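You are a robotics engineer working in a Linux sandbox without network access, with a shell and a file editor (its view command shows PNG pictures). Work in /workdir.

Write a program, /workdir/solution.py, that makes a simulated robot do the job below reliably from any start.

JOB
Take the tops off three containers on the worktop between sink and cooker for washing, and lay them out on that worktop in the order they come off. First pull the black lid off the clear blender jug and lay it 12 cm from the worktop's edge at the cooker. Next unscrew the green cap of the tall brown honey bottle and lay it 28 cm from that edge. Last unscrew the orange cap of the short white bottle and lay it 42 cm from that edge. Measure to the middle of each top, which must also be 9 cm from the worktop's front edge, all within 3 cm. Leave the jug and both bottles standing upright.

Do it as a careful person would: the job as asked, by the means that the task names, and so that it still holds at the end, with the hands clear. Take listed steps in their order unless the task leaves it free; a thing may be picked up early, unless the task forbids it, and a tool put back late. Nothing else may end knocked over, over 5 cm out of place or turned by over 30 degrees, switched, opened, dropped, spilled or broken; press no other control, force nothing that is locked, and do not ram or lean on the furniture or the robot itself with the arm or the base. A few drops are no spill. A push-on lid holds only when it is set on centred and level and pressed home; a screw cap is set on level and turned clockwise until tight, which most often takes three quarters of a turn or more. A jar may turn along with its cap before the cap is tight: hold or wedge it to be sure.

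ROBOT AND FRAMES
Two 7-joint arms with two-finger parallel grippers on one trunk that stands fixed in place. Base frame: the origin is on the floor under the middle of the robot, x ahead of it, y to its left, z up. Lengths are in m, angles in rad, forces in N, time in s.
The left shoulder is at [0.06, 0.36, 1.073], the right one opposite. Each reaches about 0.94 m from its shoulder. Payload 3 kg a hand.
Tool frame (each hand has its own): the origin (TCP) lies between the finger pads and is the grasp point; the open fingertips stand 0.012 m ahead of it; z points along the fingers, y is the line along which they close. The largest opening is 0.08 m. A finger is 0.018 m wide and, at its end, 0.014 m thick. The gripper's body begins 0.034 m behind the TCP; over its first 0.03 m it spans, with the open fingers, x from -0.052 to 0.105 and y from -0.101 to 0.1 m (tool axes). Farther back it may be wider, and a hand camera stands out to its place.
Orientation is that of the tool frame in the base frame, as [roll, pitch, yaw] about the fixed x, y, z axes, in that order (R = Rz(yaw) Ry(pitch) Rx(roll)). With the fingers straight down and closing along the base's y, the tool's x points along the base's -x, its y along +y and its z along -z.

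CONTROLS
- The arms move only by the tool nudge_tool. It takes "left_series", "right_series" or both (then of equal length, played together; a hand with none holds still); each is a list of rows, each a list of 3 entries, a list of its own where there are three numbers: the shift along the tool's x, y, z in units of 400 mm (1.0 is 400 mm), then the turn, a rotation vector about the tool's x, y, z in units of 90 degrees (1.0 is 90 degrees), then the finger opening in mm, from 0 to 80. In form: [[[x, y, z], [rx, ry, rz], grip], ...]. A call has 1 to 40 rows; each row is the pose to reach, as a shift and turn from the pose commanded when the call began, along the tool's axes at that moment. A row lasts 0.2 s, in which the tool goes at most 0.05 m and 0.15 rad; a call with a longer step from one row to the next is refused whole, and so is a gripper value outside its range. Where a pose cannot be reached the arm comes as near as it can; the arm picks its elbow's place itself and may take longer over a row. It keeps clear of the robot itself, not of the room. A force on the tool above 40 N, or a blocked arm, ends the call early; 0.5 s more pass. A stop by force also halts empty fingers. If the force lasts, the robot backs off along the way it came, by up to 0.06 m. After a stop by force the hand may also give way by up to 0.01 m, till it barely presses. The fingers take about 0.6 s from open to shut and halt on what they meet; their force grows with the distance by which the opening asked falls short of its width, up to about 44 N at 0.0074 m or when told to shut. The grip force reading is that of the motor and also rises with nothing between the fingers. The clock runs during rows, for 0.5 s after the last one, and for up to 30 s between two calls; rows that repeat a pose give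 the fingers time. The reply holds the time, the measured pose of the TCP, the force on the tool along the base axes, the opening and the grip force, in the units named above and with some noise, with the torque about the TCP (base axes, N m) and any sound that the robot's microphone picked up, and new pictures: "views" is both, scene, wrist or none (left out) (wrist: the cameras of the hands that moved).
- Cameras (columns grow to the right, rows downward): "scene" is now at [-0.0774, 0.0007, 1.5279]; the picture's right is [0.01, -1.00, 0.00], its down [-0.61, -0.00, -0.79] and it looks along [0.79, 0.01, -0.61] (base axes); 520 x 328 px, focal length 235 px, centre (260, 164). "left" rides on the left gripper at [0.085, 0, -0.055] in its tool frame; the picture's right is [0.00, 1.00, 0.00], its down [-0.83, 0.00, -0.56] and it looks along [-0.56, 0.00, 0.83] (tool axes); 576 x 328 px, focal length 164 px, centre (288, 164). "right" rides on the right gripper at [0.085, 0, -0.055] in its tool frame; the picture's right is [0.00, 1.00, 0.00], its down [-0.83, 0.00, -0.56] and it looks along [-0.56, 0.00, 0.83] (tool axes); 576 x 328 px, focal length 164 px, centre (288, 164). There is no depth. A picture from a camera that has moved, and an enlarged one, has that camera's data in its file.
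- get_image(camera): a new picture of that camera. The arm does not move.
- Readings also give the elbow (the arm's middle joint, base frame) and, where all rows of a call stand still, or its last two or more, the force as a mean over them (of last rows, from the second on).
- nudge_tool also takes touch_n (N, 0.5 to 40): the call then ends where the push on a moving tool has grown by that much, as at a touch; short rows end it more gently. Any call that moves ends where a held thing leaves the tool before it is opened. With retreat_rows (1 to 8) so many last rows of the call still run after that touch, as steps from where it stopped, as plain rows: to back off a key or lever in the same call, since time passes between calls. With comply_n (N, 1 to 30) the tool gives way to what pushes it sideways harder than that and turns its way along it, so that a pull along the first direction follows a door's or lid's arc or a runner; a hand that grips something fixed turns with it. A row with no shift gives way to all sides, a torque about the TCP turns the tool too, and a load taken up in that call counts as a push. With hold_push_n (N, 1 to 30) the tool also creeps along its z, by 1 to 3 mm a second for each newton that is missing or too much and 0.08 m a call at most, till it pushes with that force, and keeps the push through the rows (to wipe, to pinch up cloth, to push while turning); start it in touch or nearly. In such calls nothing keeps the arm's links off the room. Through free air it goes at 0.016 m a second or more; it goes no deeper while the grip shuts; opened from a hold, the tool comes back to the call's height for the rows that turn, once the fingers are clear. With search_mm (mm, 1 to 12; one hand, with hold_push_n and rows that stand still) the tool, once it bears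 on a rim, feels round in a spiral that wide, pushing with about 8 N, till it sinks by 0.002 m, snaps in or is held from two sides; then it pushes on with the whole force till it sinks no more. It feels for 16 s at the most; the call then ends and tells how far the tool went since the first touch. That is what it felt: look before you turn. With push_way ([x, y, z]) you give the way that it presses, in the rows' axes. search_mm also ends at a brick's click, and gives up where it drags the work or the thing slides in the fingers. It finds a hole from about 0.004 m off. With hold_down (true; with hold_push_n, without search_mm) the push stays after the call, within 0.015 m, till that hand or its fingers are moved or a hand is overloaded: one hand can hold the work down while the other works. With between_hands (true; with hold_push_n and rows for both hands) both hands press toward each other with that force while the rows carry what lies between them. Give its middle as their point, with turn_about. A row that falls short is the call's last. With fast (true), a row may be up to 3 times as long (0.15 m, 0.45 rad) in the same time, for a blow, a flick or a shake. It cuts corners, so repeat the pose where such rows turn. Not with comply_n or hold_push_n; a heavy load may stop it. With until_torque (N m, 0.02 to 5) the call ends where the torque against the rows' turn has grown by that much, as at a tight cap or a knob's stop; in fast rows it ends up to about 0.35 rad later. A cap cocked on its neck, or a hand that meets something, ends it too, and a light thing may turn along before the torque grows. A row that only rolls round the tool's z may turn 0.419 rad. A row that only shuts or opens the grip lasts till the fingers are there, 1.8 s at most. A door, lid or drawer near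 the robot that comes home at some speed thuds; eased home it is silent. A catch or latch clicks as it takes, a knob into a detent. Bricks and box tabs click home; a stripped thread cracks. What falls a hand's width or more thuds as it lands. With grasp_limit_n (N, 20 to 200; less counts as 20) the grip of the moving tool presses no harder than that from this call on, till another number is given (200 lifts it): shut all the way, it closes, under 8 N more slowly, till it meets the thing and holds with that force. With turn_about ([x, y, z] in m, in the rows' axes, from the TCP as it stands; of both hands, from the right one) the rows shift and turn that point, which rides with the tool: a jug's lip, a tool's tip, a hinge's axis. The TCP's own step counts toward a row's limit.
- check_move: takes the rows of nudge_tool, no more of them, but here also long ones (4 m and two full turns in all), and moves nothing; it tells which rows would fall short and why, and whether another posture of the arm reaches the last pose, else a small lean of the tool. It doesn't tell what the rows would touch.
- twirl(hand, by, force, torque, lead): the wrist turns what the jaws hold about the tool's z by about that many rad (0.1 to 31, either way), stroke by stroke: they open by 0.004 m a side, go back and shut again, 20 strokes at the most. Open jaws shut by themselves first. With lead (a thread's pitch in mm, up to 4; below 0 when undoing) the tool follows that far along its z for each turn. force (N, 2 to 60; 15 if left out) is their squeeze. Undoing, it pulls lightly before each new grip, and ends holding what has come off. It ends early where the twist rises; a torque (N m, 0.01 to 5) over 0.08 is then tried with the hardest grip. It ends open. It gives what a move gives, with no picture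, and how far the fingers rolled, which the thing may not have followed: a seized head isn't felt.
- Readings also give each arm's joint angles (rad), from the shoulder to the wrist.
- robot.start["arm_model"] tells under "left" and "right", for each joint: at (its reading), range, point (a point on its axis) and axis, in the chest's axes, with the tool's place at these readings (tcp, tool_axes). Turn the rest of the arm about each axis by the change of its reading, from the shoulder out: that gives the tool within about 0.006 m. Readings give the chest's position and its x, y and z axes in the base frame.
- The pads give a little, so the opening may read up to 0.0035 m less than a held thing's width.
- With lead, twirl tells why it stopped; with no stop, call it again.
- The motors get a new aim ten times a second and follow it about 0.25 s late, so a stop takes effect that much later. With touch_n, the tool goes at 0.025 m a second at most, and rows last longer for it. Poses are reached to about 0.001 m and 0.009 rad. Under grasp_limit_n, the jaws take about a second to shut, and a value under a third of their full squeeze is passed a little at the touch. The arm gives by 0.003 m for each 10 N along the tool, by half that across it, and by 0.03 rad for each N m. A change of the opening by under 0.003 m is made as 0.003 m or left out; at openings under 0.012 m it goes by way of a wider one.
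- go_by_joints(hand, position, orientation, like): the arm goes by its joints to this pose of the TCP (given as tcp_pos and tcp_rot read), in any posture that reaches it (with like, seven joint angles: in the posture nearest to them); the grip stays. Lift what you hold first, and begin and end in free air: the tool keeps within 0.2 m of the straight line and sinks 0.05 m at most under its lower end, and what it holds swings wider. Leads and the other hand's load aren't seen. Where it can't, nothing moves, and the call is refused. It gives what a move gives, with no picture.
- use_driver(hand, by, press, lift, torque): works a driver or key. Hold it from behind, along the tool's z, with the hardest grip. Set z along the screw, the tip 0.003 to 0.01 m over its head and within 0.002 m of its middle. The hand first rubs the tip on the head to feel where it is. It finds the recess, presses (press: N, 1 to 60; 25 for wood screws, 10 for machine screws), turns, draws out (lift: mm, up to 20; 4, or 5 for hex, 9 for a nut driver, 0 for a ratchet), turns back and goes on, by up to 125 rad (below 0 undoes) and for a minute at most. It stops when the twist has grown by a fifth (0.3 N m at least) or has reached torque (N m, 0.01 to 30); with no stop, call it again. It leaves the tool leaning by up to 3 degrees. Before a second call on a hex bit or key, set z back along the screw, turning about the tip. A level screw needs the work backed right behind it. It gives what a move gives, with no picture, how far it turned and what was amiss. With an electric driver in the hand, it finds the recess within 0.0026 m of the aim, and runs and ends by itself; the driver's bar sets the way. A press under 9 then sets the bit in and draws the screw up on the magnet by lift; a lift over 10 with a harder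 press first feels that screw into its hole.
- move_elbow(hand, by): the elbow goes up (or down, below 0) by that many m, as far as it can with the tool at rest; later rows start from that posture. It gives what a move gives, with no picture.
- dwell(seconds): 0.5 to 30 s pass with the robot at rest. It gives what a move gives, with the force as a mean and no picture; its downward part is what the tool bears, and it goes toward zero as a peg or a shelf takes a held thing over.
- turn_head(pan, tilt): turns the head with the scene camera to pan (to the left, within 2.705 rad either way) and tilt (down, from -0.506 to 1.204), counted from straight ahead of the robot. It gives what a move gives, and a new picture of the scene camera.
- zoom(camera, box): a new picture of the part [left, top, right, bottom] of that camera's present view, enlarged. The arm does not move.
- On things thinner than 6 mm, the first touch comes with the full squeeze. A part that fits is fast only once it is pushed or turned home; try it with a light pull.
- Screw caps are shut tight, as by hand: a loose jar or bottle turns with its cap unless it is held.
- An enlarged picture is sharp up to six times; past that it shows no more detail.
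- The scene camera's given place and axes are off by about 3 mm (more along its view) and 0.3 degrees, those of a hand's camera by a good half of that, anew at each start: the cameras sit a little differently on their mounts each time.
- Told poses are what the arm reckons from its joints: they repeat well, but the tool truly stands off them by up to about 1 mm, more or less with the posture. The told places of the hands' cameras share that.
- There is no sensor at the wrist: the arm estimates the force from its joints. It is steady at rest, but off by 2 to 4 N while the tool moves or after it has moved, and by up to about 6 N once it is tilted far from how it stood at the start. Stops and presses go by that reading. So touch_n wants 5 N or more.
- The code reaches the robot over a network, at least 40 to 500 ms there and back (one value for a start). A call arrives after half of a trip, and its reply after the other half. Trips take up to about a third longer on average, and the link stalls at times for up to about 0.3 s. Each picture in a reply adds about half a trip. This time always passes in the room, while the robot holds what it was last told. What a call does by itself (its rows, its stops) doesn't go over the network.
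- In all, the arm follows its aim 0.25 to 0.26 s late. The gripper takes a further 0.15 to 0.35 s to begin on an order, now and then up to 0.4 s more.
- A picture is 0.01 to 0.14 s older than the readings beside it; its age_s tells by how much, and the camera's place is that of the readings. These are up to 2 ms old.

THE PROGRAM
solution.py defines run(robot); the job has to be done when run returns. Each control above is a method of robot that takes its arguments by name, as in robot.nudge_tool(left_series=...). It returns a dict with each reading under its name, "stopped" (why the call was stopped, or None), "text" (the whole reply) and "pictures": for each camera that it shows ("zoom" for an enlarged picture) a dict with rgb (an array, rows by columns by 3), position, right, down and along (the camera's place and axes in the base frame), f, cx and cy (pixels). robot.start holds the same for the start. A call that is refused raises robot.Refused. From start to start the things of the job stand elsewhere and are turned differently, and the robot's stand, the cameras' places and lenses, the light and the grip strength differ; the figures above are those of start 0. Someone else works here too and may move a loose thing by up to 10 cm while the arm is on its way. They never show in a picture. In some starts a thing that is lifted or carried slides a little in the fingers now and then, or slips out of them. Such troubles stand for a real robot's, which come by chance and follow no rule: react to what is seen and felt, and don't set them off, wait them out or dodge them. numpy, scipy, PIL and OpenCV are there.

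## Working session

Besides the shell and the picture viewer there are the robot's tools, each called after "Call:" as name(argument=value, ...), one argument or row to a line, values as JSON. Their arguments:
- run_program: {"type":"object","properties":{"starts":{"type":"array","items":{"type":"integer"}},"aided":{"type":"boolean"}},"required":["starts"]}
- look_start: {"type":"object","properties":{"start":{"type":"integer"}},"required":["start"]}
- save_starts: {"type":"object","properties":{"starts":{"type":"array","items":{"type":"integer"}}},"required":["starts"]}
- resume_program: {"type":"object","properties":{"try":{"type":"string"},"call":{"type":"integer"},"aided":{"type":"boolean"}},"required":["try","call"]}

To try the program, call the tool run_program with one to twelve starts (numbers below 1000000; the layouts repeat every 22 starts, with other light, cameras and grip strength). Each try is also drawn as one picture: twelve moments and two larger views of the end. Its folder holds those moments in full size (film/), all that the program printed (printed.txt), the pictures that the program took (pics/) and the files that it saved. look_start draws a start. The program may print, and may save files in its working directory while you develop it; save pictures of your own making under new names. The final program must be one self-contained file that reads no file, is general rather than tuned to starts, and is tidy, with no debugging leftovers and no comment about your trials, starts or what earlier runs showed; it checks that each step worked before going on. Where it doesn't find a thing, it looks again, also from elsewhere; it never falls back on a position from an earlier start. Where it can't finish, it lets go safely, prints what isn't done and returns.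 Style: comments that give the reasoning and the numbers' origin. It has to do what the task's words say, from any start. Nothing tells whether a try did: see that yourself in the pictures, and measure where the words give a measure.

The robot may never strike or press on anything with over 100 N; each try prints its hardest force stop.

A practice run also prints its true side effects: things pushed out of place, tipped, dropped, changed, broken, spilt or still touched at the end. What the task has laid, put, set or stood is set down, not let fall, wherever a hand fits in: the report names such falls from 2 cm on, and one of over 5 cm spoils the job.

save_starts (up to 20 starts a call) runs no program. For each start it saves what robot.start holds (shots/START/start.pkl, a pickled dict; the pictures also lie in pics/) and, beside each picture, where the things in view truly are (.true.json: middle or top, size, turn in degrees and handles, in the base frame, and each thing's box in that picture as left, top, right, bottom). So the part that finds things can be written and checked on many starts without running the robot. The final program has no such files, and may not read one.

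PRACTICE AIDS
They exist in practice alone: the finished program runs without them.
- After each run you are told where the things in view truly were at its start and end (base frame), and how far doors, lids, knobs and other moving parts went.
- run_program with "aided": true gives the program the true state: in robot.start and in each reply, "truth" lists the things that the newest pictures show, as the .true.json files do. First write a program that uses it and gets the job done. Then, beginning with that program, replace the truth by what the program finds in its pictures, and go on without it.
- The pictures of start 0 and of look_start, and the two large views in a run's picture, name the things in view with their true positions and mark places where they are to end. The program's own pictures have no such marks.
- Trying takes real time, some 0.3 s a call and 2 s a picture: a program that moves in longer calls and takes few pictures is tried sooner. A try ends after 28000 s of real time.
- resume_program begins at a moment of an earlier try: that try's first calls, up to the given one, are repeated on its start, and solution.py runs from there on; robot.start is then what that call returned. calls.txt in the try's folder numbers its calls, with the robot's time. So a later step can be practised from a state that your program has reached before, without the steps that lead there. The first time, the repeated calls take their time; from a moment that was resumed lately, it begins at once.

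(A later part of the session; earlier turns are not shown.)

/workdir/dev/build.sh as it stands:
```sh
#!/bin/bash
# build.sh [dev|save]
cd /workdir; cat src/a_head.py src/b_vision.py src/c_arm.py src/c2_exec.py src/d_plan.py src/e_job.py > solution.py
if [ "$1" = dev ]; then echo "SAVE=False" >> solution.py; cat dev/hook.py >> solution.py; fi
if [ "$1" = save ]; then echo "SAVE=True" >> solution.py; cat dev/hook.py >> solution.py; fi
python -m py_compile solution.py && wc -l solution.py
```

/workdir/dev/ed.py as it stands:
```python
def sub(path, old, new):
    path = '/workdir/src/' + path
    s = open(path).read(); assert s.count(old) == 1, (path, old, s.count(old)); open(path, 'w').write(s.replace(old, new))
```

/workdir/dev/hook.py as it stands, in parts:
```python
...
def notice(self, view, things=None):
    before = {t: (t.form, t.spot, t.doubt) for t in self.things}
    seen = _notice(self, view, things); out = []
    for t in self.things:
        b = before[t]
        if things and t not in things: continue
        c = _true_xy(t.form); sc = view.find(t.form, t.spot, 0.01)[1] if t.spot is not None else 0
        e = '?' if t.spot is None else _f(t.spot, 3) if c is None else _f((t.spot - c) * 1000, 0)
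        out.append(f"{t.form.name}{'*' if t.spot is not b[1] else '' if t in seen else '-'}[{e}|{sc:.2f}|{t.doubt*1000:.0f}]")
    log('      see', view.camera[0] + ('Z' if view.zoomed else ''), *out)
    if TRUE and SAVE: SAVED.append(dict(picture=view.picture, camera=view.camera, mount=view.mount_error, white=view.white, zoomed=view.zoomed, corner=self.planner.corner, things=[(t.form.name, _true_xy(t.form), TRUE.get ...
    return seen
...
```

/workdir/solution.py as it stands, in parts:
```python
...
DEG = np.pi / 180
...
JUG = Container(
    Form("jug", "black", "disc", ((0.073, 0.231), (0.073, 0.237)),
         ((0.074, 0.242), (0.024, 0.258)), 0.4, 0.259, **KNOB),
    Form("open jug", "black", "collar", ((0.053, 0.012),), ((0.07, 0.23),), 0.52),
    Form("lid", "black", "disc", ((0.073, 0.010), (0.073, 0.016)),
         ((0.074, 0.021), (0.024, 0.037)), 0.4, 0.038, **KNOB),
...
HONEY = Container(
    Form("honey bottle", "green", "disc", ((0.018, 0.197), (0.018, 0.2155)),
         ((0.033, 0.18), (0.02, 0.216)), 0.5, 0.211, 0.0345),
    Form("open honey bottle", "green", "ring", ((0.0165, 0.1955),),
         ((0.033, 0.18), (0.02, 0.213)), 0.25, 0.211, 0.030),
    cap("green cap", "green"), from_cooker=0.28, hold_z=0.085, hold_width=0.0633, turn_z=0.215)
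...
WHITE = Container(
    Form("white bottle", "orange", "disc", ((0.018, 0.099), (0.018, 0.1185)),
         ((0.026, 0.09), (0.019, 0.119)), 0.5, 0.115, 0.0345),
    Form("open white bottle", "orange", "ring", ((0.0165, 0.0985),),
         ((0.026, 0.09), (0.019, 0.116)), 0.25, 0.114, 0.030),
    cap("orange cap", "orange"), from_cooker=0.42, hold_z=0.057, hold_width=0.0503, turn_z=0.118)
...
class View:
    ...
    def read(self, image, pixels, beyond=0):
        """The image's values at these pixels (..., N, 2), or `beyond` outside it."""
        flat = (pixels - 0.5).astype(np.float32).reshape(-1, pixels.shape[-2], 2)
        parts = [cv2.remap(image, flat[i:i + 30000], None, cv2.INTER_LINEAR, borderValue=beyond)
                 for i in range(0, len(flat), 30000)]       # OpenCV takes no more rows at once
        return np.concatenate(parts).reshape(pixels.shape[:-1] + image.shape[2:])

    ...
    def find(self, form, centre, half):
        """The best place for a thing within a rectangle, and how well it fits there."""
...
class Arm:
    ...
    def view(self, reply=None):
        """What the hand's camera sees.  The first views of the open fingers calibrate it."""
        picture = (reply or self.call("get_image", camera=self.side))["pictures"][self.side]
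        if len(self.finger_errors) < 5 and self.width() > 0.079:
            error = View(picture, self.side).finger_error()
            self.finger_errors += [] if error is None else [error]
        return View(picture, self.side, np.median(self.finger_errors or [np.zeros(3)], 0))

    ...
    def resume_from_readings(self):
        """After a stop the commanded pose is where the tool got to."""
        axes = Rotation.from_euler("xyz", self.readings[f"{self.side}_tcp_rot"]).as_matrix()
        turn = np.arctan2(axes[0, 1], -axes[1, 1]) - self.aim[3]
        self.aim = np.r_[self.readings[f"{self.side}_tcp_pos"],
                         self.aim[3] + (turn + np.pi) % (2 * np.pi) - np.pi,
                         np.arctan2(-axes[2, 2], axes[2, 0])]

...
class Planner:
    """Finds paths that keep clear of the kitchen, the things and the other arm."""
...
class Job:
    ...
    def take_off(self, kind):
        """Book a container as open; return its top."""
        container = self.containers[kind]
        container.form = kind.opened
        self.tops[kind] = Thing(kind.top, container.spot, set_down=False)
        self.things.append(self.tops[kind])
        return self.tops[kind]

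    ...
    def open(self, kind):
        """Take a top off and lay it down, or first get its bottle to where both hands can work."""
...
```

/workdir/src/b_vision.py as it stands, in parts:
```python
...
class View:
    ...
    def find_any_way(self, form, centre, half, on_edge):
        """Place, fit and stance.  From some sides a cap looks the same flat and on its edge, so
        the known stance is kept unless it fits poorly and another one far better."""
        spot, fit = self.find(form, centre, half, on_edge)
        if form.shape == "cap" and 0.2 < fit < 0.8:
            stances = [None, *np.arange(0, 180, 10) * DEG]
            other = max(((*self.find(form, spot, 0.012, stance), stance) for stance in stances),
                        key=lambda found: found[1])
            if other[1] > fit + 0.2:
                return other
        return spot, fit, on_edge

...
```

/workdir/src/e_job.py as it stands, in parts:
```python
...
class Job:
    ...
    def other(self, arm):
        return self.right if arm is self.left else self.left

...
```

```bash
cd /workdir; grep -n "==\|TRUE\|PLAN" runs/028_start438/log.txt | cut -c1-200 | head -70
```

```text
1:      TRUE blender lid [0.85, -0.083, 1.14] -105.0 0
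2:      TRUE honey bottle [0.894, 0.347, 1.006] -6.0 0
3:      TRUE honey bottle cap [0.894, 0.347, 1.108] -6.0 0
4:      TRUE sweetener bottle [0.838, 0.216, 0.958] -7.0 0
5:      TRUE sweetener bottle cap [0.838, 0.216, 1.011] -7.0 0
6:      TRUE blender jug [0.85, -0.11, 1.015] -90.0 0
20:== carry jug 
23:   PLAN carry gap=17 at=0.853 -0.086 1.159 yaw=4 pitch=57 4s
24:      TRUE travel cup lid [1.06, 0.002, 1.014] -90.0 0
25:      TRUE wooden block [1.036, -0.138, 0.987] -75.0 0
26:      TRUE travel cup [1.06, 0.002, 0.954] -90.0 0
33:      TRUE blender lid [0.85, -0.083, 1.179] -105.0 0
35:      TRUE blender lid [0.671, -0.144, 1.18] -105.0 0
37:      TRUE blender lid [0.662, -0.217, 0.944] -105.0 0
39:      TRUE blender lid [0.662, -0.216, 0.919] -105.0 0
50:   PLAN opening gap=-8084 at=0.896 0.350 1.115 yaw=-23 pitch=90 | gap=-11783 at=0.820 0.347 0.985 yaw=2 pitch=0 3s
51:   PLAN opening gap=23 at=0.658 0.162 1.115 yaw=-8 pitch=90 | gap=27 at=0.586 0.139 0.985 yaw=17 pitch=0 3s
52:== carry honey bottle 
53:   PLAN carry gap=40 at=0.896 0.350 1.111 yaw=39 pitch=40 1s
54:      TRUE soap dispenser [1.065, 0.32, 0.968] -50.0 0
63:      TRUE honey bottle [0.894, 0.347, 1.031] -6.0 0
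64:      TRUE honey bottle cap [0.894, 0.347, 1.133] -6.0 0
66:      TRUE honey bottle [0.711, 0.294, 1.031] -6.0 0
67:      TRUE honey bottle cap [0.711, 0.294, 1.133] -6.0 0
69:      TRUE honey bottle [0.657, 0.162, 1.032] -6.0 0
70:      TRUE honey bottle cap [0.657, 0.162, 1.134] -6.0 0
72:      TRUE honey bottle [0.658, 0.162, 1.006] -6.0 0
73:      TRUE honey bottle cap [0.658, 0.162, 1.108] -6.0 0
83:   PLAN opening gap=40 at=0.658 0.162 1.115 yaw=-15 pitch=90 | gap=30 at=0.584 0.148 0.985 yaw=10 pitch=0 1s
84:== unscrew honey bottle  
125:      TRUE honey bottle cap [0.658, 0.16, 1.123] -67.0 0
127:      TRUE honey bottle cap [0.658, 0.16, 1.153] -67.0 0
134:   PLAN lay gap=27 at=0.662 -0.057 0.941 yaw=148 pitch=90 1s
135:      TRUE honey bottle cap [0.699, 0.004, 1.153] -10.0 0
137:      TRUE honey bottle cap [0.659, -0.051, 0.919] -15.0 75
139:== PRINT A try to take off the green cap and lay it down failed: the green cap slipped from the fingers.
140:== let_go left
144:      TRUE honey bottle cap [0.66, -0.05, 0.919] -20.0 79
146:      TRUE honey bottle cap [0.654, -0.041, 0.918] -34.0 90
148:   PLAN retreat gap=28 at=0.584 -0.017 1.250 yaw=148 pitch=90 0s
150:== let_go right
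151:== search_for green cap
159:== carry green cap 
160:   PLAN carry gap=37 at=0.650 -0.041 0.916 yaw=-28 pitch=60 1s
167:== let_go right
168:   PLAN retreat gap=40 at=0.627 -0.060 1.250 yaw=-28 pitch=60 0s
172:== carry green cap 
173:   PLAN carry gap=36 at=0.650 -0.041 0.916 yaw=-40 pitch=66 1s
180:== let_go right
181:   PLAN retreat gap=40 at=0.607 -0.051 1.250 yaw=-40 pitch=66 0s
185:== carry green cap 
186:   PLAN carry gap=40 at=0.649 -0.041 0.916 yaw=-40 pitch=67 1s
193:== let_go right
194:   PLAN retreat gap=40 at=0.652 -0.086 1.250 yaw=-40 pitch=67 0s
198:== carry green cap 
199:   PLAN carry gap=40 at=0.649 -0.038 0.916 yaw=-38 pitch=68 1s
206:== let_go right
207:   PLAN retreat gap=40 at=0.633 -0.079 1.250 yaw=-38 pitch=68 0s
211:== carry green cap 
212:   PLAN carry gap=40 at=0.649 -0.039 0.916 yaw=-39 pitch=66 1s
220:== let_go right
221:   PLAN retreat gap=40 at=0.586 -0.033 1.250 yaw=-39 pitch=66 0s
225:== carry green cap 
226:   PLAN carry gap=40 at=0.650 -0.043 0.916 yaw=-40 pitch=69 2s
233:== let_go right
234:   PLAN retreat gap=40 at=0.622 -0.032 1.250 yaw=-40 pitch=69 0s
238:== carry green cap 
239:   PLAN carry gap=32 at=0.652 -0.038 0.916 yaw=-40 pitch=87 2s
243:== search_for green cap
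249:== carry green cap 
```

Call:
save_starts(
  starts=[438],
)

```text
shots/438: start.pkl, pics/000_scene.true.json, pics/000_right.true.json, pics/000_left.true.json
```

```bash
cd /workdir; sed -n 134,160p runs/028_start438/log.txt | cut -c1-220; ls shots | head -40
```

```text
   PLAN lay gap=27 at=0.662 -0.057 0.941 yaw=148 pitch=90 1s
      TRUE honey bottle cap [0.699, 0.004, 1.153] -10.0 0
 189.9 l nudge 8  p=0.6984 0.0050 1.1594 F=1 0 2 oF=-0 -0 -1 w=0.0345 g=43.1 q=0.60 0.68 -0.17 0.85 0.11 1.62 -1.08 
      TRUE honey bottle cap [0.659, -0.051, 0.919] -15.0 75
 192.5 l nudge 8  p=0.6618 -0.0573 0.9425 F=1 1 4 oF=-0 -1 -1 w=0.016 g=44.2 q=0.83 0.73 -0.30 1.36 0.23 1.09 -0.07 stopped in row 8 (left hand): the held thing left the tool; the commanded pose is now the measured one
== PRINT A try to take off the green cap and lay it down failed: the green cap slipped from the fingers.
== let_go left
 194.0 l nudge12T p=0.6619 -0.0573 0.9426 F=1 1 2 oF=-0 -1 -1 w=0.0159 g=43.9 q=0.83 0.73 -0.30 1.36 0.23 1.09 -0.07 stopped in row 4 (left hand): the force on the tool changed by as much as was asked; the commanded pose
 195.4 l nudge12T p=0.6619 -0.0573 0.9426 F=1 1 2 oF=-1 -1 -1 w=0.0159 g=44.3 q=0.83 0.73 -0.30 1.36 0.22 1.09 -0.07 stopped in row 4 (left hand): the force on the tool changed by as much as was asked; the commanded pose
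 196.3 l nudge 1  p=0.6619 -0.0573 0.9426 F=0 1 2 oF=-1 -1 -1 w=0.0159 g=44.1 q=0.83 0.73 -0.30 1.36 0.22 1.09 -0.07 
      TRUE honey bottle cap [0.66, -0.05, 0.919] -20.0 79
 197.8 l nudge 2  p=0.6619 -0.0572 0.9425 F=0 1 2 oF=-1 -1 -1 w=0.0218 g=0.1 q=0.83 0.73 -0.30 1.36 0.22 1.09 -0.07 
      TRUE honey bottle cap [0.654, -0.041, 0.918] -34.0 90
 199.7 l nudge 2  p=0.6619 -0.0573 0.9426 F=0 1 2 oF=-1 -1 -1 w=0.08 g=0.1 q=0.83 0.73 -0.30 1.36 0.22 1.09 -0.07 
   PLAN retreat gap=28 at=0.584 -0.017 1.250 yaw=148 pitch=90 0s
 203.8 l nudge15  p=0.5839 -0.0174 1.2490 F=0 0 1 oF=-0 -1 -0 w=0.08 g=0.0 q=0.85 0.35 -0.30 1.16 0.10 1.66 0.01 
== let_go right
== search_for green cap
 209.5 l go_by 0  p=0.4201 0.4794 1.3298 F=2 -0 2 oF=-0 -2 -1 w=0.08 g=0.1 q=-0.22 -0.98 -0.13 2.54 0.22 0.76 -3.58 
      POSTURE wanted 0.07 -1.04 -0.32 2.54 -0.16 0.75 -3.30
      see sZ open jug[-0 -1|0.80|4] open honey bottle[1 -1|0.47|4] white bottle[3 1|0.85|5] lid[-0 -1|0.74|6] green cap*[18 1|0.64|49]
 214.8 r go_by 0  p=0.6729 -0.0533 1.2499 F=0 -1 -0 oF=1 0 1 w=0.08 g=0.1 q=0.54 0.04 -0.03 1.84 -0.68 0.60 -2.20 
      POSTURE wanted 0.44 0.04 0.07 1.84 -0.68 0.61 -2.20
      see r open jug[-0 -1|0.71|4] open honey bottle[1 -1|0.85|4] white bottle*[1 1|1.00|6] lid[-0 -1|0.53|6] green cap*[-4 0|0.50|17]
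      see rZ green cap-[-4 0|0.37|17]
== carry green cap 
   PLAN carry gap=37 at=0.650 -0.041 0.916 yaw=-28 pitch=60 1s
0
1
10
11
12
13
14
15
16
17
18
19
2
20
21
22
23
24
25
3
4
438
5
6
7
8
9
```

```bash
cd /workdir; cat > dev/resume_edge.py <<'EOF'
# ---- dev: seed the state of 028_start438 after call 103
_jinit = Job.__init__
class _R:
    def __init__(self, robot, start): self._r, self.start = robot, start
    def __getattr__(self, k): return getattr(self._r, k)
def jinit(self, robot):
    first = pickle.load(open('/workdir/shots/438/start.pkl', 'rb'))
    now = dict(robot.start)
    _jinit(self, _R(robot, first))
    self.left.readings.update({k: v for k, v in now.items() if k != 'pictures'})
    self.left.aim = np.array([0, 0, 0, 148 * DEG, 0.]); self.left.resume_from_readings()
    self.right.resume_from_readings()
    self.planner = Planner(np.array([0.5717, -0.3369]), self.things)
    for kind, spot in ((JUG, (0.85, -0.084)), (HONEY, (0.659, 0.160)), (WHITE, (0.841, 0.217))):
        self.containers[kind].spot, self.containers[kind].doubt = np.array(spot), 0.004
    lid = self.take_off(JUG); lid.spot, lid.doubt, lid.set_down = np.array([0.662, -0.217]), 0.006, True
    cap_ = self.take_off(HONEY); cap_.spot = np.array([0.662, -0.057])
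    self.homes[self.containers[HONEY]] = np.array([0.894, 0.347])
Job.__init__ = jinit
EOF
python - <<'EOF'
import re
p='/workdir/dev/hook.py'; s=open(p).read()
if 'on_edge' not in s:
    s=s.replace("sc = view.find(t.form, t.spot, 0.01)[1]","sc = view.find(t.form, t.spot, 0.01, t.on_edge)[1]")
    s=s.replace("{t.doubt*1000:.0f}]\")","{t.doubt*1000:.0f}{'' if t.on_edge is None else '|EDGE%.0f' % (t.on_edge/DEG)}]\")")
    open(p,'w').write(s)
EOF
grep -n on_edge dev/hook.py | cut -c1-220; dev/build.sh dev; cat dev/resume_edge.py >> solution.py; python -m py_compile solution.py
```

```text
44:        c = _true_xy(t.form); sc = view.find(t.form, t.spot, 0.01, t.on_edge)[1] if t.spot is not None else 0
46:        out.append(f"{t.form.name}{'*' if t.spot is not b[1] else '' if t in seen else '-'}[{e}|{sc:.2f}|{t.doubt*1000:.0f}{'' if t.on_edge is None else '|EDGE%.0f' % (t.on_edge/DEG)}]")
1258 solution.py
```

Call:
resume_program(
  try="028_start438",
  call=103,
  aided=true,
)

```text
start 438: the program ran to its end; ended at 477 s after 152 calls; force stops 0; side effects: none; picture: runs/030_start438/film.png
truly, at the start (base frame, m): blender lid middle [0.85, -0.083, 1.14], turned -105.0 degrees; sink worktop top [0.78, 0.02, 0.9], turned -90.0 degrees; honey bottle middle [0.894, 0.347, 1.006], turned -6.0 degrees; honey bottle cap middle [0.894, 0.347, 1.108], turned -6.0 degrees; sweetener bottle middle [0.838, 0.216, 0.958], turned -7.0 degrees; sweetener bottle cap middle [0.838, 0.216, 1.011], turned -7.0 degrees; blender jug middle [0.85, -0.11, 1.015], turned -90.0 degrees
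truly, at the end (base frame, m): blender lid middle [0.662, -0.216, 0.918], turned -105.0 degrees; sink worktop top [0.78, 0.02, 0.9], turned -90.0 degrees; honey bottle middle [0.893, 0.347, 1.006], turned -5.0 degrees; honey bottle cap middle [0.659, -0.055, 0.908], turned -96.0 degrees; sweetener bottle middle [0.838, 0.216, 0.958], turned -7.0 degrees; sweetener bottle cap middle [0.662, 0.082, 0.908], turned -50.0 degrees; front left burner knob middle [0.531, -0.43, 0.838], turned to 0.0 degrees (shut 0.0, open 160.0)
truly, parts that move: cutlery drawer slides from 0 (shut) to 390 (open) mm: 0 at the start, 0 to 0 on the way, 0 at the end; front left burner knob turns from 0 (shut) to 160 (open) degrees: 0 at the start, 0 to 0 on the way, 0 at the end; back left burner knob turns from 0 (shut) to 160 (open) degrees: 0 at the start, 0 to 0 on the way, 0 at the end; soap dispenser pump slides from 0 (shut) to 13 (open) mm: -0 at the start, -0 to -0 on the way, -0 at the end; cold tap turns from 0 (shut) to 70 (open) degrees: 0 at the start, 0 to 0 on the way, 0 at the end; hot tap turns from 0 (shut) to 70 (open) degrees: 0 at the start, 0 to 0 on the way, 0 at the end; utensil drawer slides from 0 (shut) to 390 (open) mm: 0 at the start, 0 to 0 on the way, 0 at the end
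The three tops are laid out.
```

```bash
cd /workdir; sed -n 1,50p runs/030_start438/log.txt | cut -c1-230
```

```text
      TRUE blender lid [0.662, -0.216, 0.918] -105.0 0
      TRUE honey bottle [0.658, 0.161, 1.006] -5.0 0
      TRUE honey bottle cap [0.654, -0.041, 0.918] -34.0 90
      TRUE sweetener bottle [0.838, 0.216, 0.958] -7.0 0
      TRUE sweetener bottle cap [0.838, 0.216, 1.011] -7.0 0
      TRUE blender jug [0.85, -0.11, 1.015] -90.0 0
   corner 0.5717 -0.3369 2 3
== search_for green cap
 209.7 l go_by 0  p=0.4200 0.4794 1.3300 F=2 -1 1 oF=0 -1 -1 w=0.08 g=0.0 q=-0.22 -0.98 -0.13 2.54 0.22 0.76 -3.58 
      POSTURE wanted 0.07 -1.04 -0.32 2.54 -0.16 0.75 -3.30
 213.9 r go_by 0  p=0.4199 -0.4801 1.3300 F=1 -2 -0 oF=1 0 2 w=0.08 g=0.1 q=0.11 -1.05 -0.35 2.54 -0.20 0.75 -3.27 
      see sZ open jug[0 -1|0.85|4] open honey bottle[1 -1|0.53|4] white bottle[3 1|0.83|4] lid[0 -1|0.70|6] green cap*[5 1|0.88|26|EDGE60]
 218.7 r go_by 0  p=0.6333 -0.1131 1.2497 F=1 -1 0 oF=-1 -1 0 w=0.08 g=0.1 q=0.30 -0.16 0.12 2.07 -0.63 0.53 -2.27 
      see r open jug[0 -1|0.79|4] open honey bottle[1 -1|0.83|4] white bottle[3 1|0.98|4] lid[0 -1|0.68|6] green cap*[-1 4|0.97|5|EDGE60]
      see rZ green cap[-1 4|0.82|5|EDGE60]
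== carry green cap 
   PLAN carry gap=22 at=0.653 -0.037 0.916 yaw=60 pitch=90 3s
 225.6 r go_by 0  p=0.6368 -0.0651 1.2498 F=1 1 -1 oF=-2 0 1 w=0.08 g=0.1 q=-0.29 0.60 1.22 1.12 -0.57 1.75 -3.44 
      see r open jug[0 -1|0.73|4] open honey bottle-[1 -1|0.00|4] white bottle-[3 1|0.00|4] lid[0 -1|0.70|6] green cap*[-1 -1|0.96|4|EDGE60]
      see rZ green cap*[-0 -1|0.99|4|EDGE60]
      TRUE wooden block [1.036, -0.138, 0.987] -75.0 0
      TRUE travel cup [1.06, 0.002, 0.954] -90.0 0
      TRUE travel cup lid [1.06, 0.002, 1.014] -90.0 0
 229.4 r nudge10  p=0.6437 -0.0592 0.9612 F=1 1 -1 oF=-0 1 1 w=0.08 g=0.0 q=-0.40 0.76 1.09 1.71 -0.74 1.13 -3.28 
      see r open jug-[0 -1|0.25|4] open honey bottle-[1 -1|0.00|4] white bottle-[3 1|0.00|4] lid-[0 -1|0.31|6] green cap*[-1 -0|1.00|3|EDGE60]
      see rZ green cap*[-1 -0|1.00|3|EDGE60]
 233.1 r nudge10T p=0.6523 -0.0406 0.9155 F=1 0 -0 oF=0 0 1 w=0.08 g=0.0 q=-0.30 0.85 1.00 1.66 -0.80 1.09 -3.25 
 234.9 r nudge 2  p=0.6526 -0.0409 0.9157 F=1 0 0 oF=0 0 1 w=0.0348 g=44.1 q=-0.30 0.85 1.00 1.66 -0.80 1.09 -3.25 
      TRUE honey bottle cap [0.653, -0.041, 0.943] -32.0 89
 236.4 r nudge 4  p=0.6537 -0.0411 0.9412 F=1 0 -1 oF=0 0 1 w=0.0348 g=44.0 q=-0.32 0.82 1.03 1.65 -0.77 1.13 -3.27 
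      TRUE honey bottle cap [0.656, -0.056, 0.943] -105.0 48
 239.9 r nudge13  p=0.6578 -0.0571 0.9415 F=0 -1 0 oF=-0 0 0 w=0.0348 g=44.7 q=0.08 0.50 0.55 1.90 -1.28 0.90 -1.19 
      TRUE honey bottle cap [0.66, -0.056, 0.942] -104.0 49
 240.8 r nudge 1  p=0.6614 -0.0571 0.9406 F=0 -2 -0 oF=-0 0 1 w=0.0348 g=44.1 q=0.08 0.51 0.55 1.88 -1.28 0.90 -1.19 
      TRUE honey bottle cap [0.66, -0.056, 0.918] -104.0 49
 244.3 r nudge13T p=0.6617 -0.0567 0.9170 F=0 -1 -0 oF=-0 0 0 w=0.0348 g=43.8 q=0.10 0.55 0.52 1.88 -1.33 0.88 -1.15 stopped in row 13 (right hand): the force on the tool changed by as much as was asked; the commanded pose now lie
 245.7 r nudge 3T p=0.6617 -0.0567 0.9170 F=-0 -1 -0 oF=0 0 1 w=0.0348 g=44.3 q=0.10 0.55 0.52 1.88 -1.32 0.88 -1.15 stopped in row 3 (right hand): the force on the tool changed by as much as was asked; the commanded pose now lies
 246.6 r nudge 1  p=0.6618 -0.0567 0.9170 F=-0 -2 -0 oF=0 0 1 w=0.0348 g=43.7 q=0.10 0.55 0.52 1.88 -1.32 0.88 -1.15 
      TRUE honey bottle cap [0.659, -0.055, 0.908] -96.0 0
 248.0 r nudge 2  p=0.6617 -0.0567 0.9169 F=-0 -1 -1 oF=0 0 1 w=0.041 g=0.1 q=0.10 0.55 0.52 1.88 -1.32 0.88 -1.15 
 249.5 r nudge 2  p=0.6618 -0.0567 0.9170 F=-0 -1 -0 oF=0 -0 1 w=0.08 g=0.1 q=0.10 0.55 0.52 1.88 -1.32 0.88 -1.15 
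 251.0 r nudge 4  p=0.6446 -0.0473 0.9609 F=-0 -1 0 oF=0 0 1 w=0.08 g=0.1 q=0.10 0.45 0.56 1.92 -1.23 0.92 -1.20 
      see r open jug[0 -1|0.64|4] open honey bottle-[1 -1|0.00|4] white bottle-[3 1|0.00|4] lid[0 -1|0.64|6] green cap*[-1 1|1.00|3]
      see rZ green cap*[-1 1|1.00|3]
 254.6 r nudge 8  p=0.6364 -0.0422 1.2499 F=-0 -1 -0 oF=1 1 0 w=0.08 g=0.1 q=0.07 0.16 0.65 1.60 -0.81 1.25 -1.72 
== carry open honey bottle 
 258.0 r go_by 0  p=0.4200 -0.4802 1.3303 F=0 -0 -0 oF=0 2 0 w=0.08 g=0.1 q=-0.22 -0.98 -0.13 2.54 0.23 0.76 -3.58 
      POSTURE wanted 0.07 -1.04 -0.32 2.54 -0.16 0.75 -3.30
   PLAN carry gap=40 at=0.659 0.160 1.111 yaw=50 pitch=39 2s
 263.5 l go_by 0  p=0.6067 0.0969 1.2500 F=0 0 1 oF=0 -1 -0 w=0.08 g=0.1 q=0.35 0.09 0.37 1.67 -0.94 1.49 -1.40 
```

View /workdir/runs/030_start438/film.png

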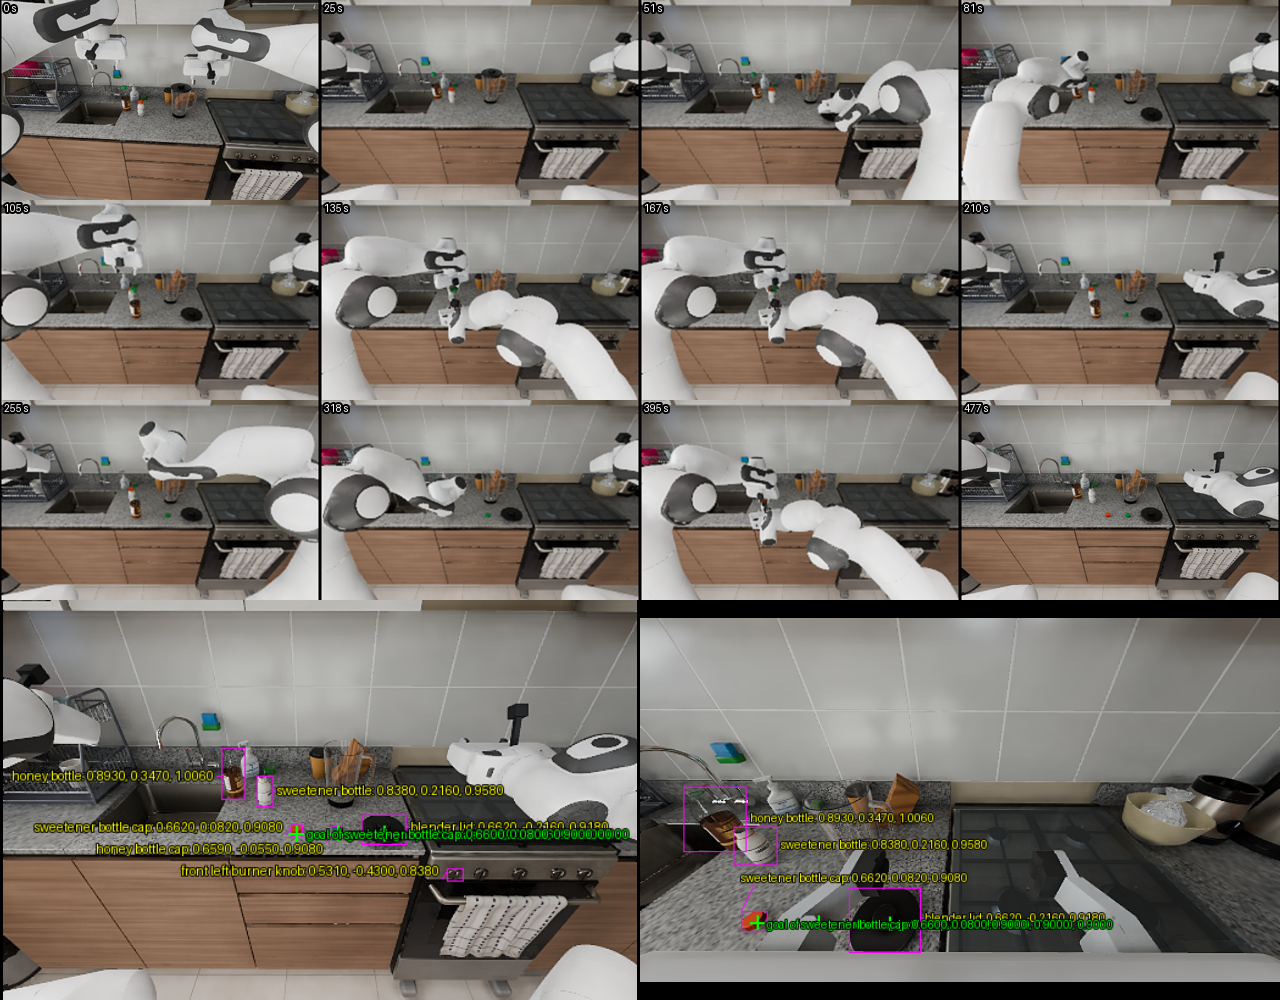

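```bash
cd /workdir/dev; python - <<'EOF'
from ed import sub
sub('b_vision.py', '''        """Place, fit and stance.  From some sides a cap looks the same flat and on its edge, so
        the known stance is kept unless it fits poorly and another one far better."""''',
'''        """Place, fit and stance.  From some sides, or half hidden, a cap looks the same flat and
        on its edge, so the known stance is kept unless it fits poorly and another one well."""''')
sub('b_vision.py', "            if other[1] > fit + 0.2:\n", "            if other[1] > max(fit + 0.2, 0.85):\n")
EOF
cd ..; dev/build.sh dev; awk 'length>100' src/*.py
```

```text
1258 solution.py
```

Call:
run_program(
  starts=[500,501,502,503,504,505,506,507,508,509,510],
  aided=true,
)

```text
start 500: the program ran to its end; ended at 514 s after 257 calls; force stops 0; side effects: none; picture: runs/031_start500/film.png
truly, at the start (base frame, m): blender lid middle [0.8, -0.16, 1.14], turned -105.0 degrees; sink worktop top [0.73, 0.02, 0.9], turned -90.0 degrees; honey bottle middle [0.816, 0.216, 1.006], turned 37.0 degrees; honey bottle cap middle [0.816, 0.216, 1.108], turned 37.0 degrees; sweetener bottle middle [0.845, 0.056, 0.958], turned 74.0 degrees; sweetener bottle cap middle [0.845, 0.056, 1.011], turned 73.0 degrees; blender jug middle [0.8, -0.187, 1.015], turned -90.0 degrees
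truly, at the end (base frame, m): blender lid middle [0.612, -0.217, 0.918], turned -104.0 degrees; sink worktop top [0.73, 0.02, 0.9], turned -90.0 degrees; honey bottle middle [0.815, 0.216, 1.006], turned 37.0 degrees; honey bottle cap middle [0.61, -0.057, 0.908], turned 41.0 degrees; sweetener bottle middle [0.845, 0.056, 0.958], turned 73.0 degrees; sweetener bottle cap middle [0.611, 0.084, 0.908], turned 26.0 degrees; blender jug middle [0.8, -0.187, 1.015], turned -90.0 degrees; front left burner knob middle [0.481, -0.43, 0.838], turned to 0.0 degrees (shut 0.0, open 160.0)
truly, parts that move: front left burner knob turns from 0 (shut) to 160 (open) degrees: 0 at the start, 0 to 0 on the way, 0 at the end; cutlery drawer slides from 0 (shut) to 390 (open) mm: 0 at the start, 0 to 0 on the way, 0 at the end; back left burner knob turns from 0 (shut) to 160 (open) degrees: 0 at the start, 0 to 0 on the way, 0 at the end; soap dispenser pump slides from 0 (shut) to 13 (open) mm: -0 at the start, -0 to -0 on the way, -0 at the end; cold tap turns from 0 (shut) to 70 (open) degrees: 0 at the start, 0 to 0 on the way, 0 at the end; utensil drawer slides from 0 (shut) to 390 (open) mm: 0 at the start, 0 to 0 on the way, 0 at the end
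A try to take off the green cap and lay it down failed: the green cap slipped from the fingers.
The three tops are laid out.

start 501: the program ran to its end; ended at 417 s after 244 calls; force stops 0; side effects: none; picture: runs/031_start501/film.png
truly, at the start (base frame, m): blender lid middle [0.8, -0.09, 1.14], turned -105.0 degrees; sink worktop top [0.73, 0.02, 0.9], turned -90.0 degrees; honey bottle middle [0.895, 0.228, 1.006], turned 14.0 degrees; honey bottle cap middle [0.895, 0.228, 1.108], turned 14.0 degrees; sweetener bottle middle [0.793, 0.231, 0.958], turned 15.0 degrees; sweetener bottle cap middle [0.793, 0.231, 1.011], turned 15.0 degrees; blender jug middle [0.8, -0.117, 1.015], turned -90.0 degrees
truly, at the end (base frame, m): blender lid middle [0.612, -0.216, 0.918], turned -105.0 degrees; sink worktop top [0.73, 0.02, 0.9], turned -90.0 degrees; honey bottle middle [0.896, 0.229, 1.006], turned 15.0 degrees; honey bottle cap middle [0.613, -0.056, 0.908], turned 42.0 degrees; sweetener bottle middle [0.793, 0.23, 0.958], turned 15.0 degrees; sweetener bottle cap middle [0.612, 0.085, 0.908], turned -39.0 degrees
truly, parts that move: cutlery drawer slides from 0 (shut) to 390 (open) mm: 0 at the start, 0 to 0 on the way, 0 at the end; front left burner knob turns from 0 (shut) to 160 (open) degrees: 0 at the start, 0 to 0 on the way, 0 at the end; back left burner knob turns from 0 (shut) to 160 (open) degrees: 0 at the start, 0 to 0 on the way, 0 at the end; soap dispenser pump slides from 0 (shut) to 13 (open) mm: -0 at the start, -0 to -0 on the way, -0 at the end; cold tap turns from 0 (shut) to 70 (open) degrees: 0 at the start, 0 to 0 on the way, 0 at the end; hot tap turns from 0 (shut) to 70 (open) degrees: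 0 at the start, 0 to 0 on the way, 0 at the end; utensil drawer slides from 0 (shut) to 390 (open) mm: 0 at the start, 0 to 0 on the way, 0 at the end
The three tops are laid out.

start 502: the program ran to its end; ended at 398 s after 240 calls; force stops 0; side effects: none; picture: runs/031_start502/film.png
truly, at the start (base frame, m): blender lid middle [0.8, -0.059, 1.14], turned -105.0 degrees; sink worktop top [0.73, 0.07, 0.9], turned -90.0 degrees; honey bottle middle [0.736, 0.172, 1.006], turned -94.0 degrees; honey bottle cap middle [0.736, 0.172, 1.108], turned -94.0 degrees; sweetener bottle middle [0.9, 0.332, 0.958], turned 173.0 degrees; sweetener bottle cap middle [0.9, 0.332, 1.011], turned 173.0 degrees; blender jug middle [0.8, -0.086, 1.015], turned -90.0 degrees
truly, at the end (base frame, m): blender lid middle [0.612, -0.167, 0.918], turned -102.0 degrees; sink worktop top [0.73, 0.07, 0.9], turned -90.0 degrees; honey bottle middle [0.736, 0.172, 1.006], turned -94.0 degrees; honey bottle cap middle [0.609, -0.009, 0.908], turned -64.0 degrees; sweetener bottle middle [0.898, 0.332, 0.958], turned 173.0 degrees; sweetener bottle cap middle [0.61, 0.132, 0.908], turned -110.0 degrees; front left burner knob middle [0.481, -0.38, 0.838], turned to 0.0 degrees (shut 0.0, open 160.0)
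truly, parts that move: hood low speed key slides from 0 (shut) to 2 (open) mm: -0 at the start, -0 to -0 on the way, -0 at the end; hood high speed key slides from 0 (shut) to 2 (open) mm: -0 at the start, -0 to -0 on the way, -0 at the end; hood lamp key slides from 0 (shut) to 2 (open) mm: -0 at the start, -0 to -0 on the way, -0 at the end; cutlery drawer slides from 0 (shut) to 390 (open) mm: 0 at the start, 0 to 0 on the way, 0 at the end; front left burner knob turns from 0 (shut) to 160 (open) degrees: 0 at the start, 0 to 0 on the way, 0 at the end; back left burner knob turns from 0 (shut) to 160 (open) degrees: 0 at the start, 0 to 0 on the way, 0 at the end; soap dispenser pump slides from 0 (shut) to 13 (open) mm: -0 at the start, -0 to -0 on the way, -0 at the end; utensil drawer slides from 0 (shut) to 390 (open) mm: 0 at the start, 0 to 0 on the way, 0 at the end
The three tops are laid out.

start 503: the program ran to its end; ended at 447 s after 237 calls; force stops 0; side effects: none; picture: runs/031_start503/film.png
truly, at the start (base frame, m): blender lid middle [0.85, -0.155, 1.14], turned -105.0 degrees; sink worktop top [0.78, 0.02, 0.9], turned -90.0 degrees; honey bottle middle [0.753, 0.044, 1.006], turned 166.0 degrees; honey bottle cap middle [0.753, 0.044, 1.108], turned 166.0 degrees; sweetener bottle middle [0.78, 0.327, 0.958], turned -99.0 degrees; sweetener bottle cap middle [0.78, 0.327, 1.011], turned -99.0 degrees
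truly, at the end (base frame, m): blender lid middle [0.661, -0.217, 0.918], turned -105.0 degrees; sink worktop top [0.78, 0.02, 0.9], turned -90.0 degrees; honey bottle middle [0.754, 0.045, 1.006], turned 166.0 degrees; honey bottle cap middle [0.663, -0.058, 0.908], turned 136.0 degrees; sweetener bottle middle [0.78, 0.325, 0.958], turned -100.0 degrees; sweetener bottle cap middle [0.662, 0.082, 0.908], turned -30.0 degrees; front left burner knob middle [0.531, -0.43, 0.838], turned to 0.0 degrees (shut 0.0, open 160.0)
truly, parts that move: front left burner knob turns from 0 (shut) to 160 (open) degrees: 0 at the start, 0 to 0 on the way, 0 at the end; cutlery drawer slides from 0 (shut) to 390 (open) mm: 0 at the start, 0 to 0 on the way, 0 at the end; back left burner knob turns from 0 (shut) to 160 (open) degrees: 0 at the start, 0 to 0 on the way, 0 at the end; soap dispenser pump slides from 0 (shut) to 13 (open) mm: -0 at the start, -0 to -0 on the way, -0 at the end; utensil drawer slides from 0 (shut) to 390 (open) mm: 0 at the start, 0 to 0 on the way, 0 at the end; cold tap turns from 0 (shut) to 70 (open) degrees: 0 at the start, 0 to 0 on the way, 0 at the end; hot tap turns from 0 (shut) to 70 (open) degrees: 0 at the start, 0 to 0 on the way, 0 at the end
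The three tops are laid out.

start 504: the program ran to its end; ended at 373 s after 230 calls; force stops 0; side effects: none; picture: runs/031_start504/film.png
truly, at the start (base frame, m): blender lid middle [0.85, -0.083, 1.14], turned -105.0 degrees; sink worktop top [0.78, 0.02, 0.9], turned -90.0 degrees; honey bottle middle [0.894, 0.347, 1.006], turned -6.0 degrees; honey bottle cap middle [0.894, 0.347, 1.108], turned -6.0 degrees; sweetener bottle middle [0.838, 0.216, 0.958], turned -7.0 degrees; sweetener bottle cap middle [0.838, 0.216, 1.011], turned -7.0 degrees
truly, at the end (base frame, m): blender lid middle [0.662, -0.217, 0.918], turned -105.0 degrees; sink worktop top [0.78, 0.02, 0.9], turned -90.0 degrees; honey bottle middle [0.895, 0.347, 1.006], turned -6.0 degrees; honey bottle cap middle [0.663, -0.057, 0.908], turned 35.0 degrees; sweetener bottle middle [0.837, 0.215, 0.958], turned -5.0 degrees; sweetener bottle cap middle [0.662, 0.083, 0.908], turned -58.0 degrees; front left burner knob middle [0.531, -0.43, 0.838], turned to 0.0 degrees (shut 0.0, open 160.0)
truly, parts that move: cutlery drawer slides from 0 (shut) to 390 (open) mm: 0 at the start, 0 to 0 on the way, 0 at the end; front left burner knob turns from 0 (shut) to 160 (open) degrees: 0 at the start, 0 to 0 on the way, 0 at the end; back left burner knob turns from 0 (shut) to 160 (open) degrees: 0 at the start, 0 to 0 on the way, 0 at the end; soap dispenser pump slides from 0 (shut) to 13 (open) mm: -0 at the start, -0 to -0 on the way, -0 at the end; cold tap turns from 0 (shut) to 70 (open) degrees: 0 at the start, 0 to 0 on the way, 0 at the end; hot tap turns from 0 (shut) to 70 (open) degrees: 0 at the start, 0 to 0 on the way, 0 at the end; utensil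 drawer slides from 0 (shut) to 390 (open) mm: 0 at the start, 0 to 0 on the way, 0 at the end
The three tops are laid out.

start 505: the program ran to its end; ended at 355 s after 198 calls; force stops 0; side effects: none; picture: runs/031_start505/film.png
truly, at the start (base frame, m): blender lid middle [0.85, -0.059, 1.14], turned -105.0 degrees; sink worktop top [0.78, 0.07, 0.9], turned -90.0 degrees; honey bottle middle [0.658, 0.285, 1.006], turned 170.0 degrees; honey bottle cap middle [0.658, 0.285, 1.108], turned 170.0 degrees; sweetener bottle middle [0.826, 0.095, 0.958], turned 79.0 degrees; sweetener bottle cap middle [0.826, 0.095, 1.011], turned 79.0 degrees
truly, at the end (base frame, m): blender lid middle [0.663, -0.165, 0.918], turned -105.0 degrees; sink worktop top [0.78, 0.07, 0.9], turned -90.0 degrees; honey bottle middle [0.658, 0.285, 1.006], turned 171.0 degrees; honey bottle cap middle [0.663, -0.006, 0.908], turned -176.0 degrees; sweetener bottle middle [0.826, 0.095, 0.958], turned 79.0 degrees; sweetener bottle cap middle [0.663, 0.134, 0.908], turned 44.0 degrees; front left burner knob middle [0.531, -0.38, 0.838], turned to 0.0 degrees (shut 0.0, open 160.0); back left burner knob middle [0.531, -0.465, 0.838], turned to 0.0 degrees (shut 0.0, open 160.0)
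truly, parts that move: cutlery drawer slides from 0 (shut) to 390 (open) mm: 0 at the start, 0 to 0 on the way, 0 at the end; front left burner knob turns from 0 (shut) to 160 (open) degrees: 0 at the start, 0 to 0 on the way, 0 at the end; back left burner knob turns from 0 (shut) to 160 (open) degrees: 0 at the start, 0 to 0 on the way, 0 at the end; soap dispenser pump slides from 0 (shut) to 13 (open) mm: -0 at the start, -0 to -0 on the way, -0 at the end; utensil drawer slides from 0 (shut) to 390 (open) mm: 0 at the start, 0 to 0 on the way, 0 at the end
The three tops are laid out.

start 506: the program ran to its end; ended at 399 s after 229 calls; force stops 0; side effects: none; picture: runs/031_start506/film.png
truly, at the start (base frame, m): blender lid middle [0.9, -0.024, 1.14], turned -105.0 degrees; sink worktop top [0.83, 0.07, 0.9], turned -90.0 degrees; honey bottle middle [0.699, 0.356, 1.006], turned 164.0 degrees; honey bottle cap middle [0.699, 0.356, 1.108], turned 165.0 degrees; sweetener bottle middle [0.827, 0.277, 0.958], turned 19.0 degrees; sweetener bottle cap middle [0.827, 0.277, 1.011], turned 19.0 degrees
truly, at the end (base frame, m): blender lid middle [0.712, -0.168, 0.918], turned -105.0 degrees; sink worktop top [0.83, 0.07, 0.9], turned -90.0 degrees; honey bottle middle [0.7, 0.355, 1.006], turned 164.0 degrees; honey bottle cap middle [0.714, -0.008, 0.908], turned -148.0 degrees; sweetener bottle middle [0.826, 0.277, 0.958], turned 19.0 degrees; sweetener bottle cap middle [0.714, 0.131, 0.908], turned -10.0 degrees; front left burner knob middle [0.581, -0.38, 0.838], turned to 0.0 degrees (shut 0.0, open 160.0)
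truly, parts that move: cutlery drawer slides from 0 (shut) to 390 (open) mm: 0 at the start, 0 to 0 on the way, 0 at the end; front left burner knob turns from 0 (shut) to 160 (open) degrees: 0 at the start, 0 to 0 on the way, 0 at the end; back left burner knob turns from 0 (shut) to 160 (open) degrees: 0 at the start, 0 to 0 on the way, 0 at the end; soap dispenser pump slides from 0 (shut) to 13 (open) mm: -0 at the start, -0 to -0 on the way, -0 at the end; utensil drawer slides from 0 (shut) to 390 (open) mm: 0 at the start, 0 to 0 on the way, 0 at the end; cold tap turns from 0 (shut) to 70 (open) degrees: 0 at the start, 0 to 0 on the way, 0 at the end
The three tops are laid out.

start 507: the program ran to its end; ended at 382 s after 199 calls; force stops 0; side effects: none; picture: runs/031_start507/film.png
truly, at the start (base frame, m): blender lid middle [0.85, -0.205, 1.14], turned -105.0 degrees; sink worktop top [0.78, -0.03, 0.9], turned -90.0 degrees; honey bottle middle [0.881, 0.181, 1.006], turned 95.0 degrees; honey bottle cap middle [0.881, 0.181, 1.108], turned 95.0 degrees; sweetener bottle middle [0.703, 0.123, 0.958], turned -110.0 degrees; sweetener bottle cap middle [0.703, 0.123, 1.011], turned -110.0 degrees
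truly, at the end (base frame, m): blender lid middle [0.663, -0.268, 0.918], turned -105.0 degrees; sink worktop top [0.78, -0.03, 0.9], turned -90.0 degrees; honey bottle middle [0.881, 0.181, 1.006], turned 95.0 degrees; honey bottle cap middle [0.662, -0.108, 0.908], turned 108.0 degrees; sweetener bottle middle [0.703, 0.122, 0.958], turned -110.0 degrees; sweetener bottle cap middle [0.662, 0.033, 0.908], turned 40.0 degrees
truly, parts that move: front left burner knob turns from 0 (shut) to 160 (open) degrees: 0 at the start, 0 to 0 on the way, 0 at the end; cutlery drawer slides from 0 (shut) to 390 (open) mm: 0 at the start, 0 to 0 on the way, 0 at the end; back left burner knob turns from 0 (shut) to 160 (open) degrees: 0 at the start, 0 to 0 on the way, 0 at the end; soap dispenser pump slides from 0 (shut) to 13 (open) mm: -0 at the start, -0 to -0 on the way, -0 at the end; cold tap turns from 0 (shut) to 70 (open) degrees: 0 at the start, 0 to 0 on the way, 0 at the end; hot tap turns from 0 (shut) to 70 (open) degrees: 0 at the start, 0 to 0 on the way, 0 at the end; utensil drawer slides from 0 (shut) to 390 (open) mm: 0 at the start, 0 to 0 on the way, 0 at the end
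The three tops are laid out.

start 508: the program ran to its end; ended at 501 s after 231 calls; force stops 0; side effects: none; picture: runs/031_start508/film.png
truly, at the start (base frame, m): blender lid middle [0.8, -0.052, 1.14], turned -105.0 degrees; sink worktop top [0.73, 0.07, 0.9], turned -90.0 degrees; honey bottle middle [0.768, 0.111, 1.006], turned -94.0 degrees; honey bottle cap middle [0.768, 0.111, 1.108], turned -94.0 degrees; sweetener bottle middle [0.878, 0.308, 0.958], turned 35.0 degrees; sweetener bottle cap middle [0.878, 0.308, 1.011], turned 35.0 degrees
truly, at the end (base frame, m): blender lid middle [0.612, -0.168, 0.918], turned -105.0 degrees; sink worktop top [0.73, 0.07, 0.9], turned -90.0 degrees; honey bottle middle [0.768, 0.111, 1.006], turned -94.0 degrees; honey bottle cap middle [0.611, -0.008, 0.908], turned -62.0 degrees; sweetener bottle middle [0.879, 0.308, 0.958], turned 36.0 degrees; sweetener bottle cap middle [0.612, 0.131, 0.908], turned 166.0 degrees; front left burner knob middle [0.481, -0.38, 0.838], turned to 0.0 degrees (shut 0.0, open 160.0)
truly, parts that move: cutlery drawer slides from 0 (shut) to 390 (open) mm: 0 at the start, 0 to 0 on the way, 0 at the end; front left burner knob turns from 0 (shut) to 160 (open) degrees: 0 at the start, 0 to 0 on the way, 0 at the end; back left burner knob turns from 0 (shut) to 160 (open) degrees: 0 at the start, 0 to 0 on the way, 0 at the end; soap dispenser pump slides from 0 (shut) to 13 (open) mm: -0 at the start, -0 to -0 on the way, -0 at the end; utensil drawer slides from 0 (shut) to 390 (open) mm: 0 at the start, 0 to 0 on the way, 0 at the end; cold tap turns from 0 (shut) to 70 (open) degrees: 0 at the start, 0 to 0 on the way, 0 at the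 end; hot tap turns from 0 (shut) to 70 (open) degrees: 0 at the start, 0 to 0 on the way, 0 at the end
The three tops are laid out.

start 509: the program ran to its end; ended at 326 s after 191 calls; force stops 0; side effects: none; picture: runs/031_start509/film.png
truly, at the start (base frame, m): blender lid middle [0.8, -0.132, 1.14], turned -105.0 degrees; sink worktop top [0.73, 0.02, 0.9], turned -90.0 degrees; honey bottle middle [0.599, 0.264, 1.006], turned -126.0 degrees; honey bottle cap middle [0.599, 0.264, 1.108], turned -126.0 degrees; sweetener bottle middle [0.845, 0.103, 0.958], turned 179.0 degrees; sweetener bottle cap middle [0.845, 0.103, 1.011], turned 179.0 degrees
truly, at the end (base frame, m): blender lid middle [0.611, -0.217, 0.918], turned -104.0 degrees; sink worktop top [0.73, 0.02, 0.9], turned -90.0 degrees; honey bottle middle [0.599, 0.264, 1.006], turned -125.0 degrees; honey bottle cap middle [0.612, -0.058, 0.908], turned -104.0 degrees; sweetener bottle middle [0.845, 0.105, 0.958], turned 179.0 degrees; sweetener bottle cap middle [0.611, 0.083, 0.908], turned -71.0 degrees; front left burner knob middle [0.481, -0.43, 0.838], turned to 0.0 degrees (shut 0.0, open 160.0)
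truly, parts that move: cutlery drawer slides from 0 (shut) to 390 (open) mm: 0 at the start, 0 to 0 on the way, 0 at the end; front left burner knob turns from 0 (shut) to 160 (open) degrees: 0 at the start, 0 to 0 on the way, 0 at the end; back left burner knob turns from 0 (shut) to 160 (open) degrees: 0 at the start, 0 to 0 on the way, 0 at the end; soap dispenser pump slides from 0 (shut) to 13 (open) mm: -0 at the start, -0 to -0 on the way, -0 at the end; utensil drawer slides from 0 (shut) to 390 (open) mm: 0 at the start, 0 to 0 on the way, 0 at the end; cold tap turns from 0 (shut) to 70 (open) degrees: 0 at the start, 0 to 0 on the way, 0 at the end
The three tops are laid out.

start 510: the program ran to its end; ended at 408 s after 237 calls; force stops 0; side effects: none; picture: runs/031_start510/film.png
truly, at the start (base frame, m): blender lid middle [0.85, -0.142, 1.14], turned -105.0 degrees; sink worktop top [0.78, 0.02, 0.9], turned -90.0 degrees; honey bottle middle [0.873, 0.166, 1.006], turned -70.0 degrees; honey bottle cap middle [0.873, 0.166, 1.108], turned -70.0 degrees; sweetener bottle middle [0.87, 0.274, 0.958], turned 19.0 degrees; sweetener bottle cap middle [0.87, 0.274, 1.011], turned 19.0 degrees
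truly, at the end (base frame, m): blender lid middle [0.662, -0.217, 0.918], turned -105.0 degrees; sink worktop top [0.78, 0.02, 0.9], turned -90.0 degrees; honey bottle middle [0.873, 0.166, 1.006], turned -70.0 degrees; honey bottle cap middle [0.661, -0.058, 0.908], turned -65.0 degrees; sweetener bottle middle [0.87, 0.275, 0.958], turned 19.0 degrees; sweetener bottle cap middle [0.662, 0.082, 0.908], turned -31.0 degrees; front left burner knob middle [0.531, -0.43, 0.838], turned to 0.0 degrees (shut 0.0, open 160.0)
truly, parts that move: cutlery drawer slides from 0 (shut) to 390 (open) mm: 0 at the start, 0 to 0 on the way, 0 at the end; front left burner knob turns from 0 (shut) to 160 (open) degrees: 0 at the start, 0 to 0 on the way, 0 at the end; back left burner knob turns from 0 (shut) to 160 (open) degrees: 0 at the start, 0 to 0 on the way, 0 at the end; soap dispenser pump slides from 0 (shut) to 13 (open) mm: -0 at the start, -0 to -0 on the way, -0 at the end; cold tap turns from 0 (shut) to 70 (open) degrees: 0 at the start, 0 to 0 on the way, 0 at the end; utensil drawer slides from 0 (shut) to 390 (open) mm: 0 at the start, 0 to 0 on the way, 0 at the end; hot tap turns from 0 (shut) to 70 (open) degrees: 0 at the start, 0 to 0 on the way, 0 at the end
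The three tops are laid out.
```

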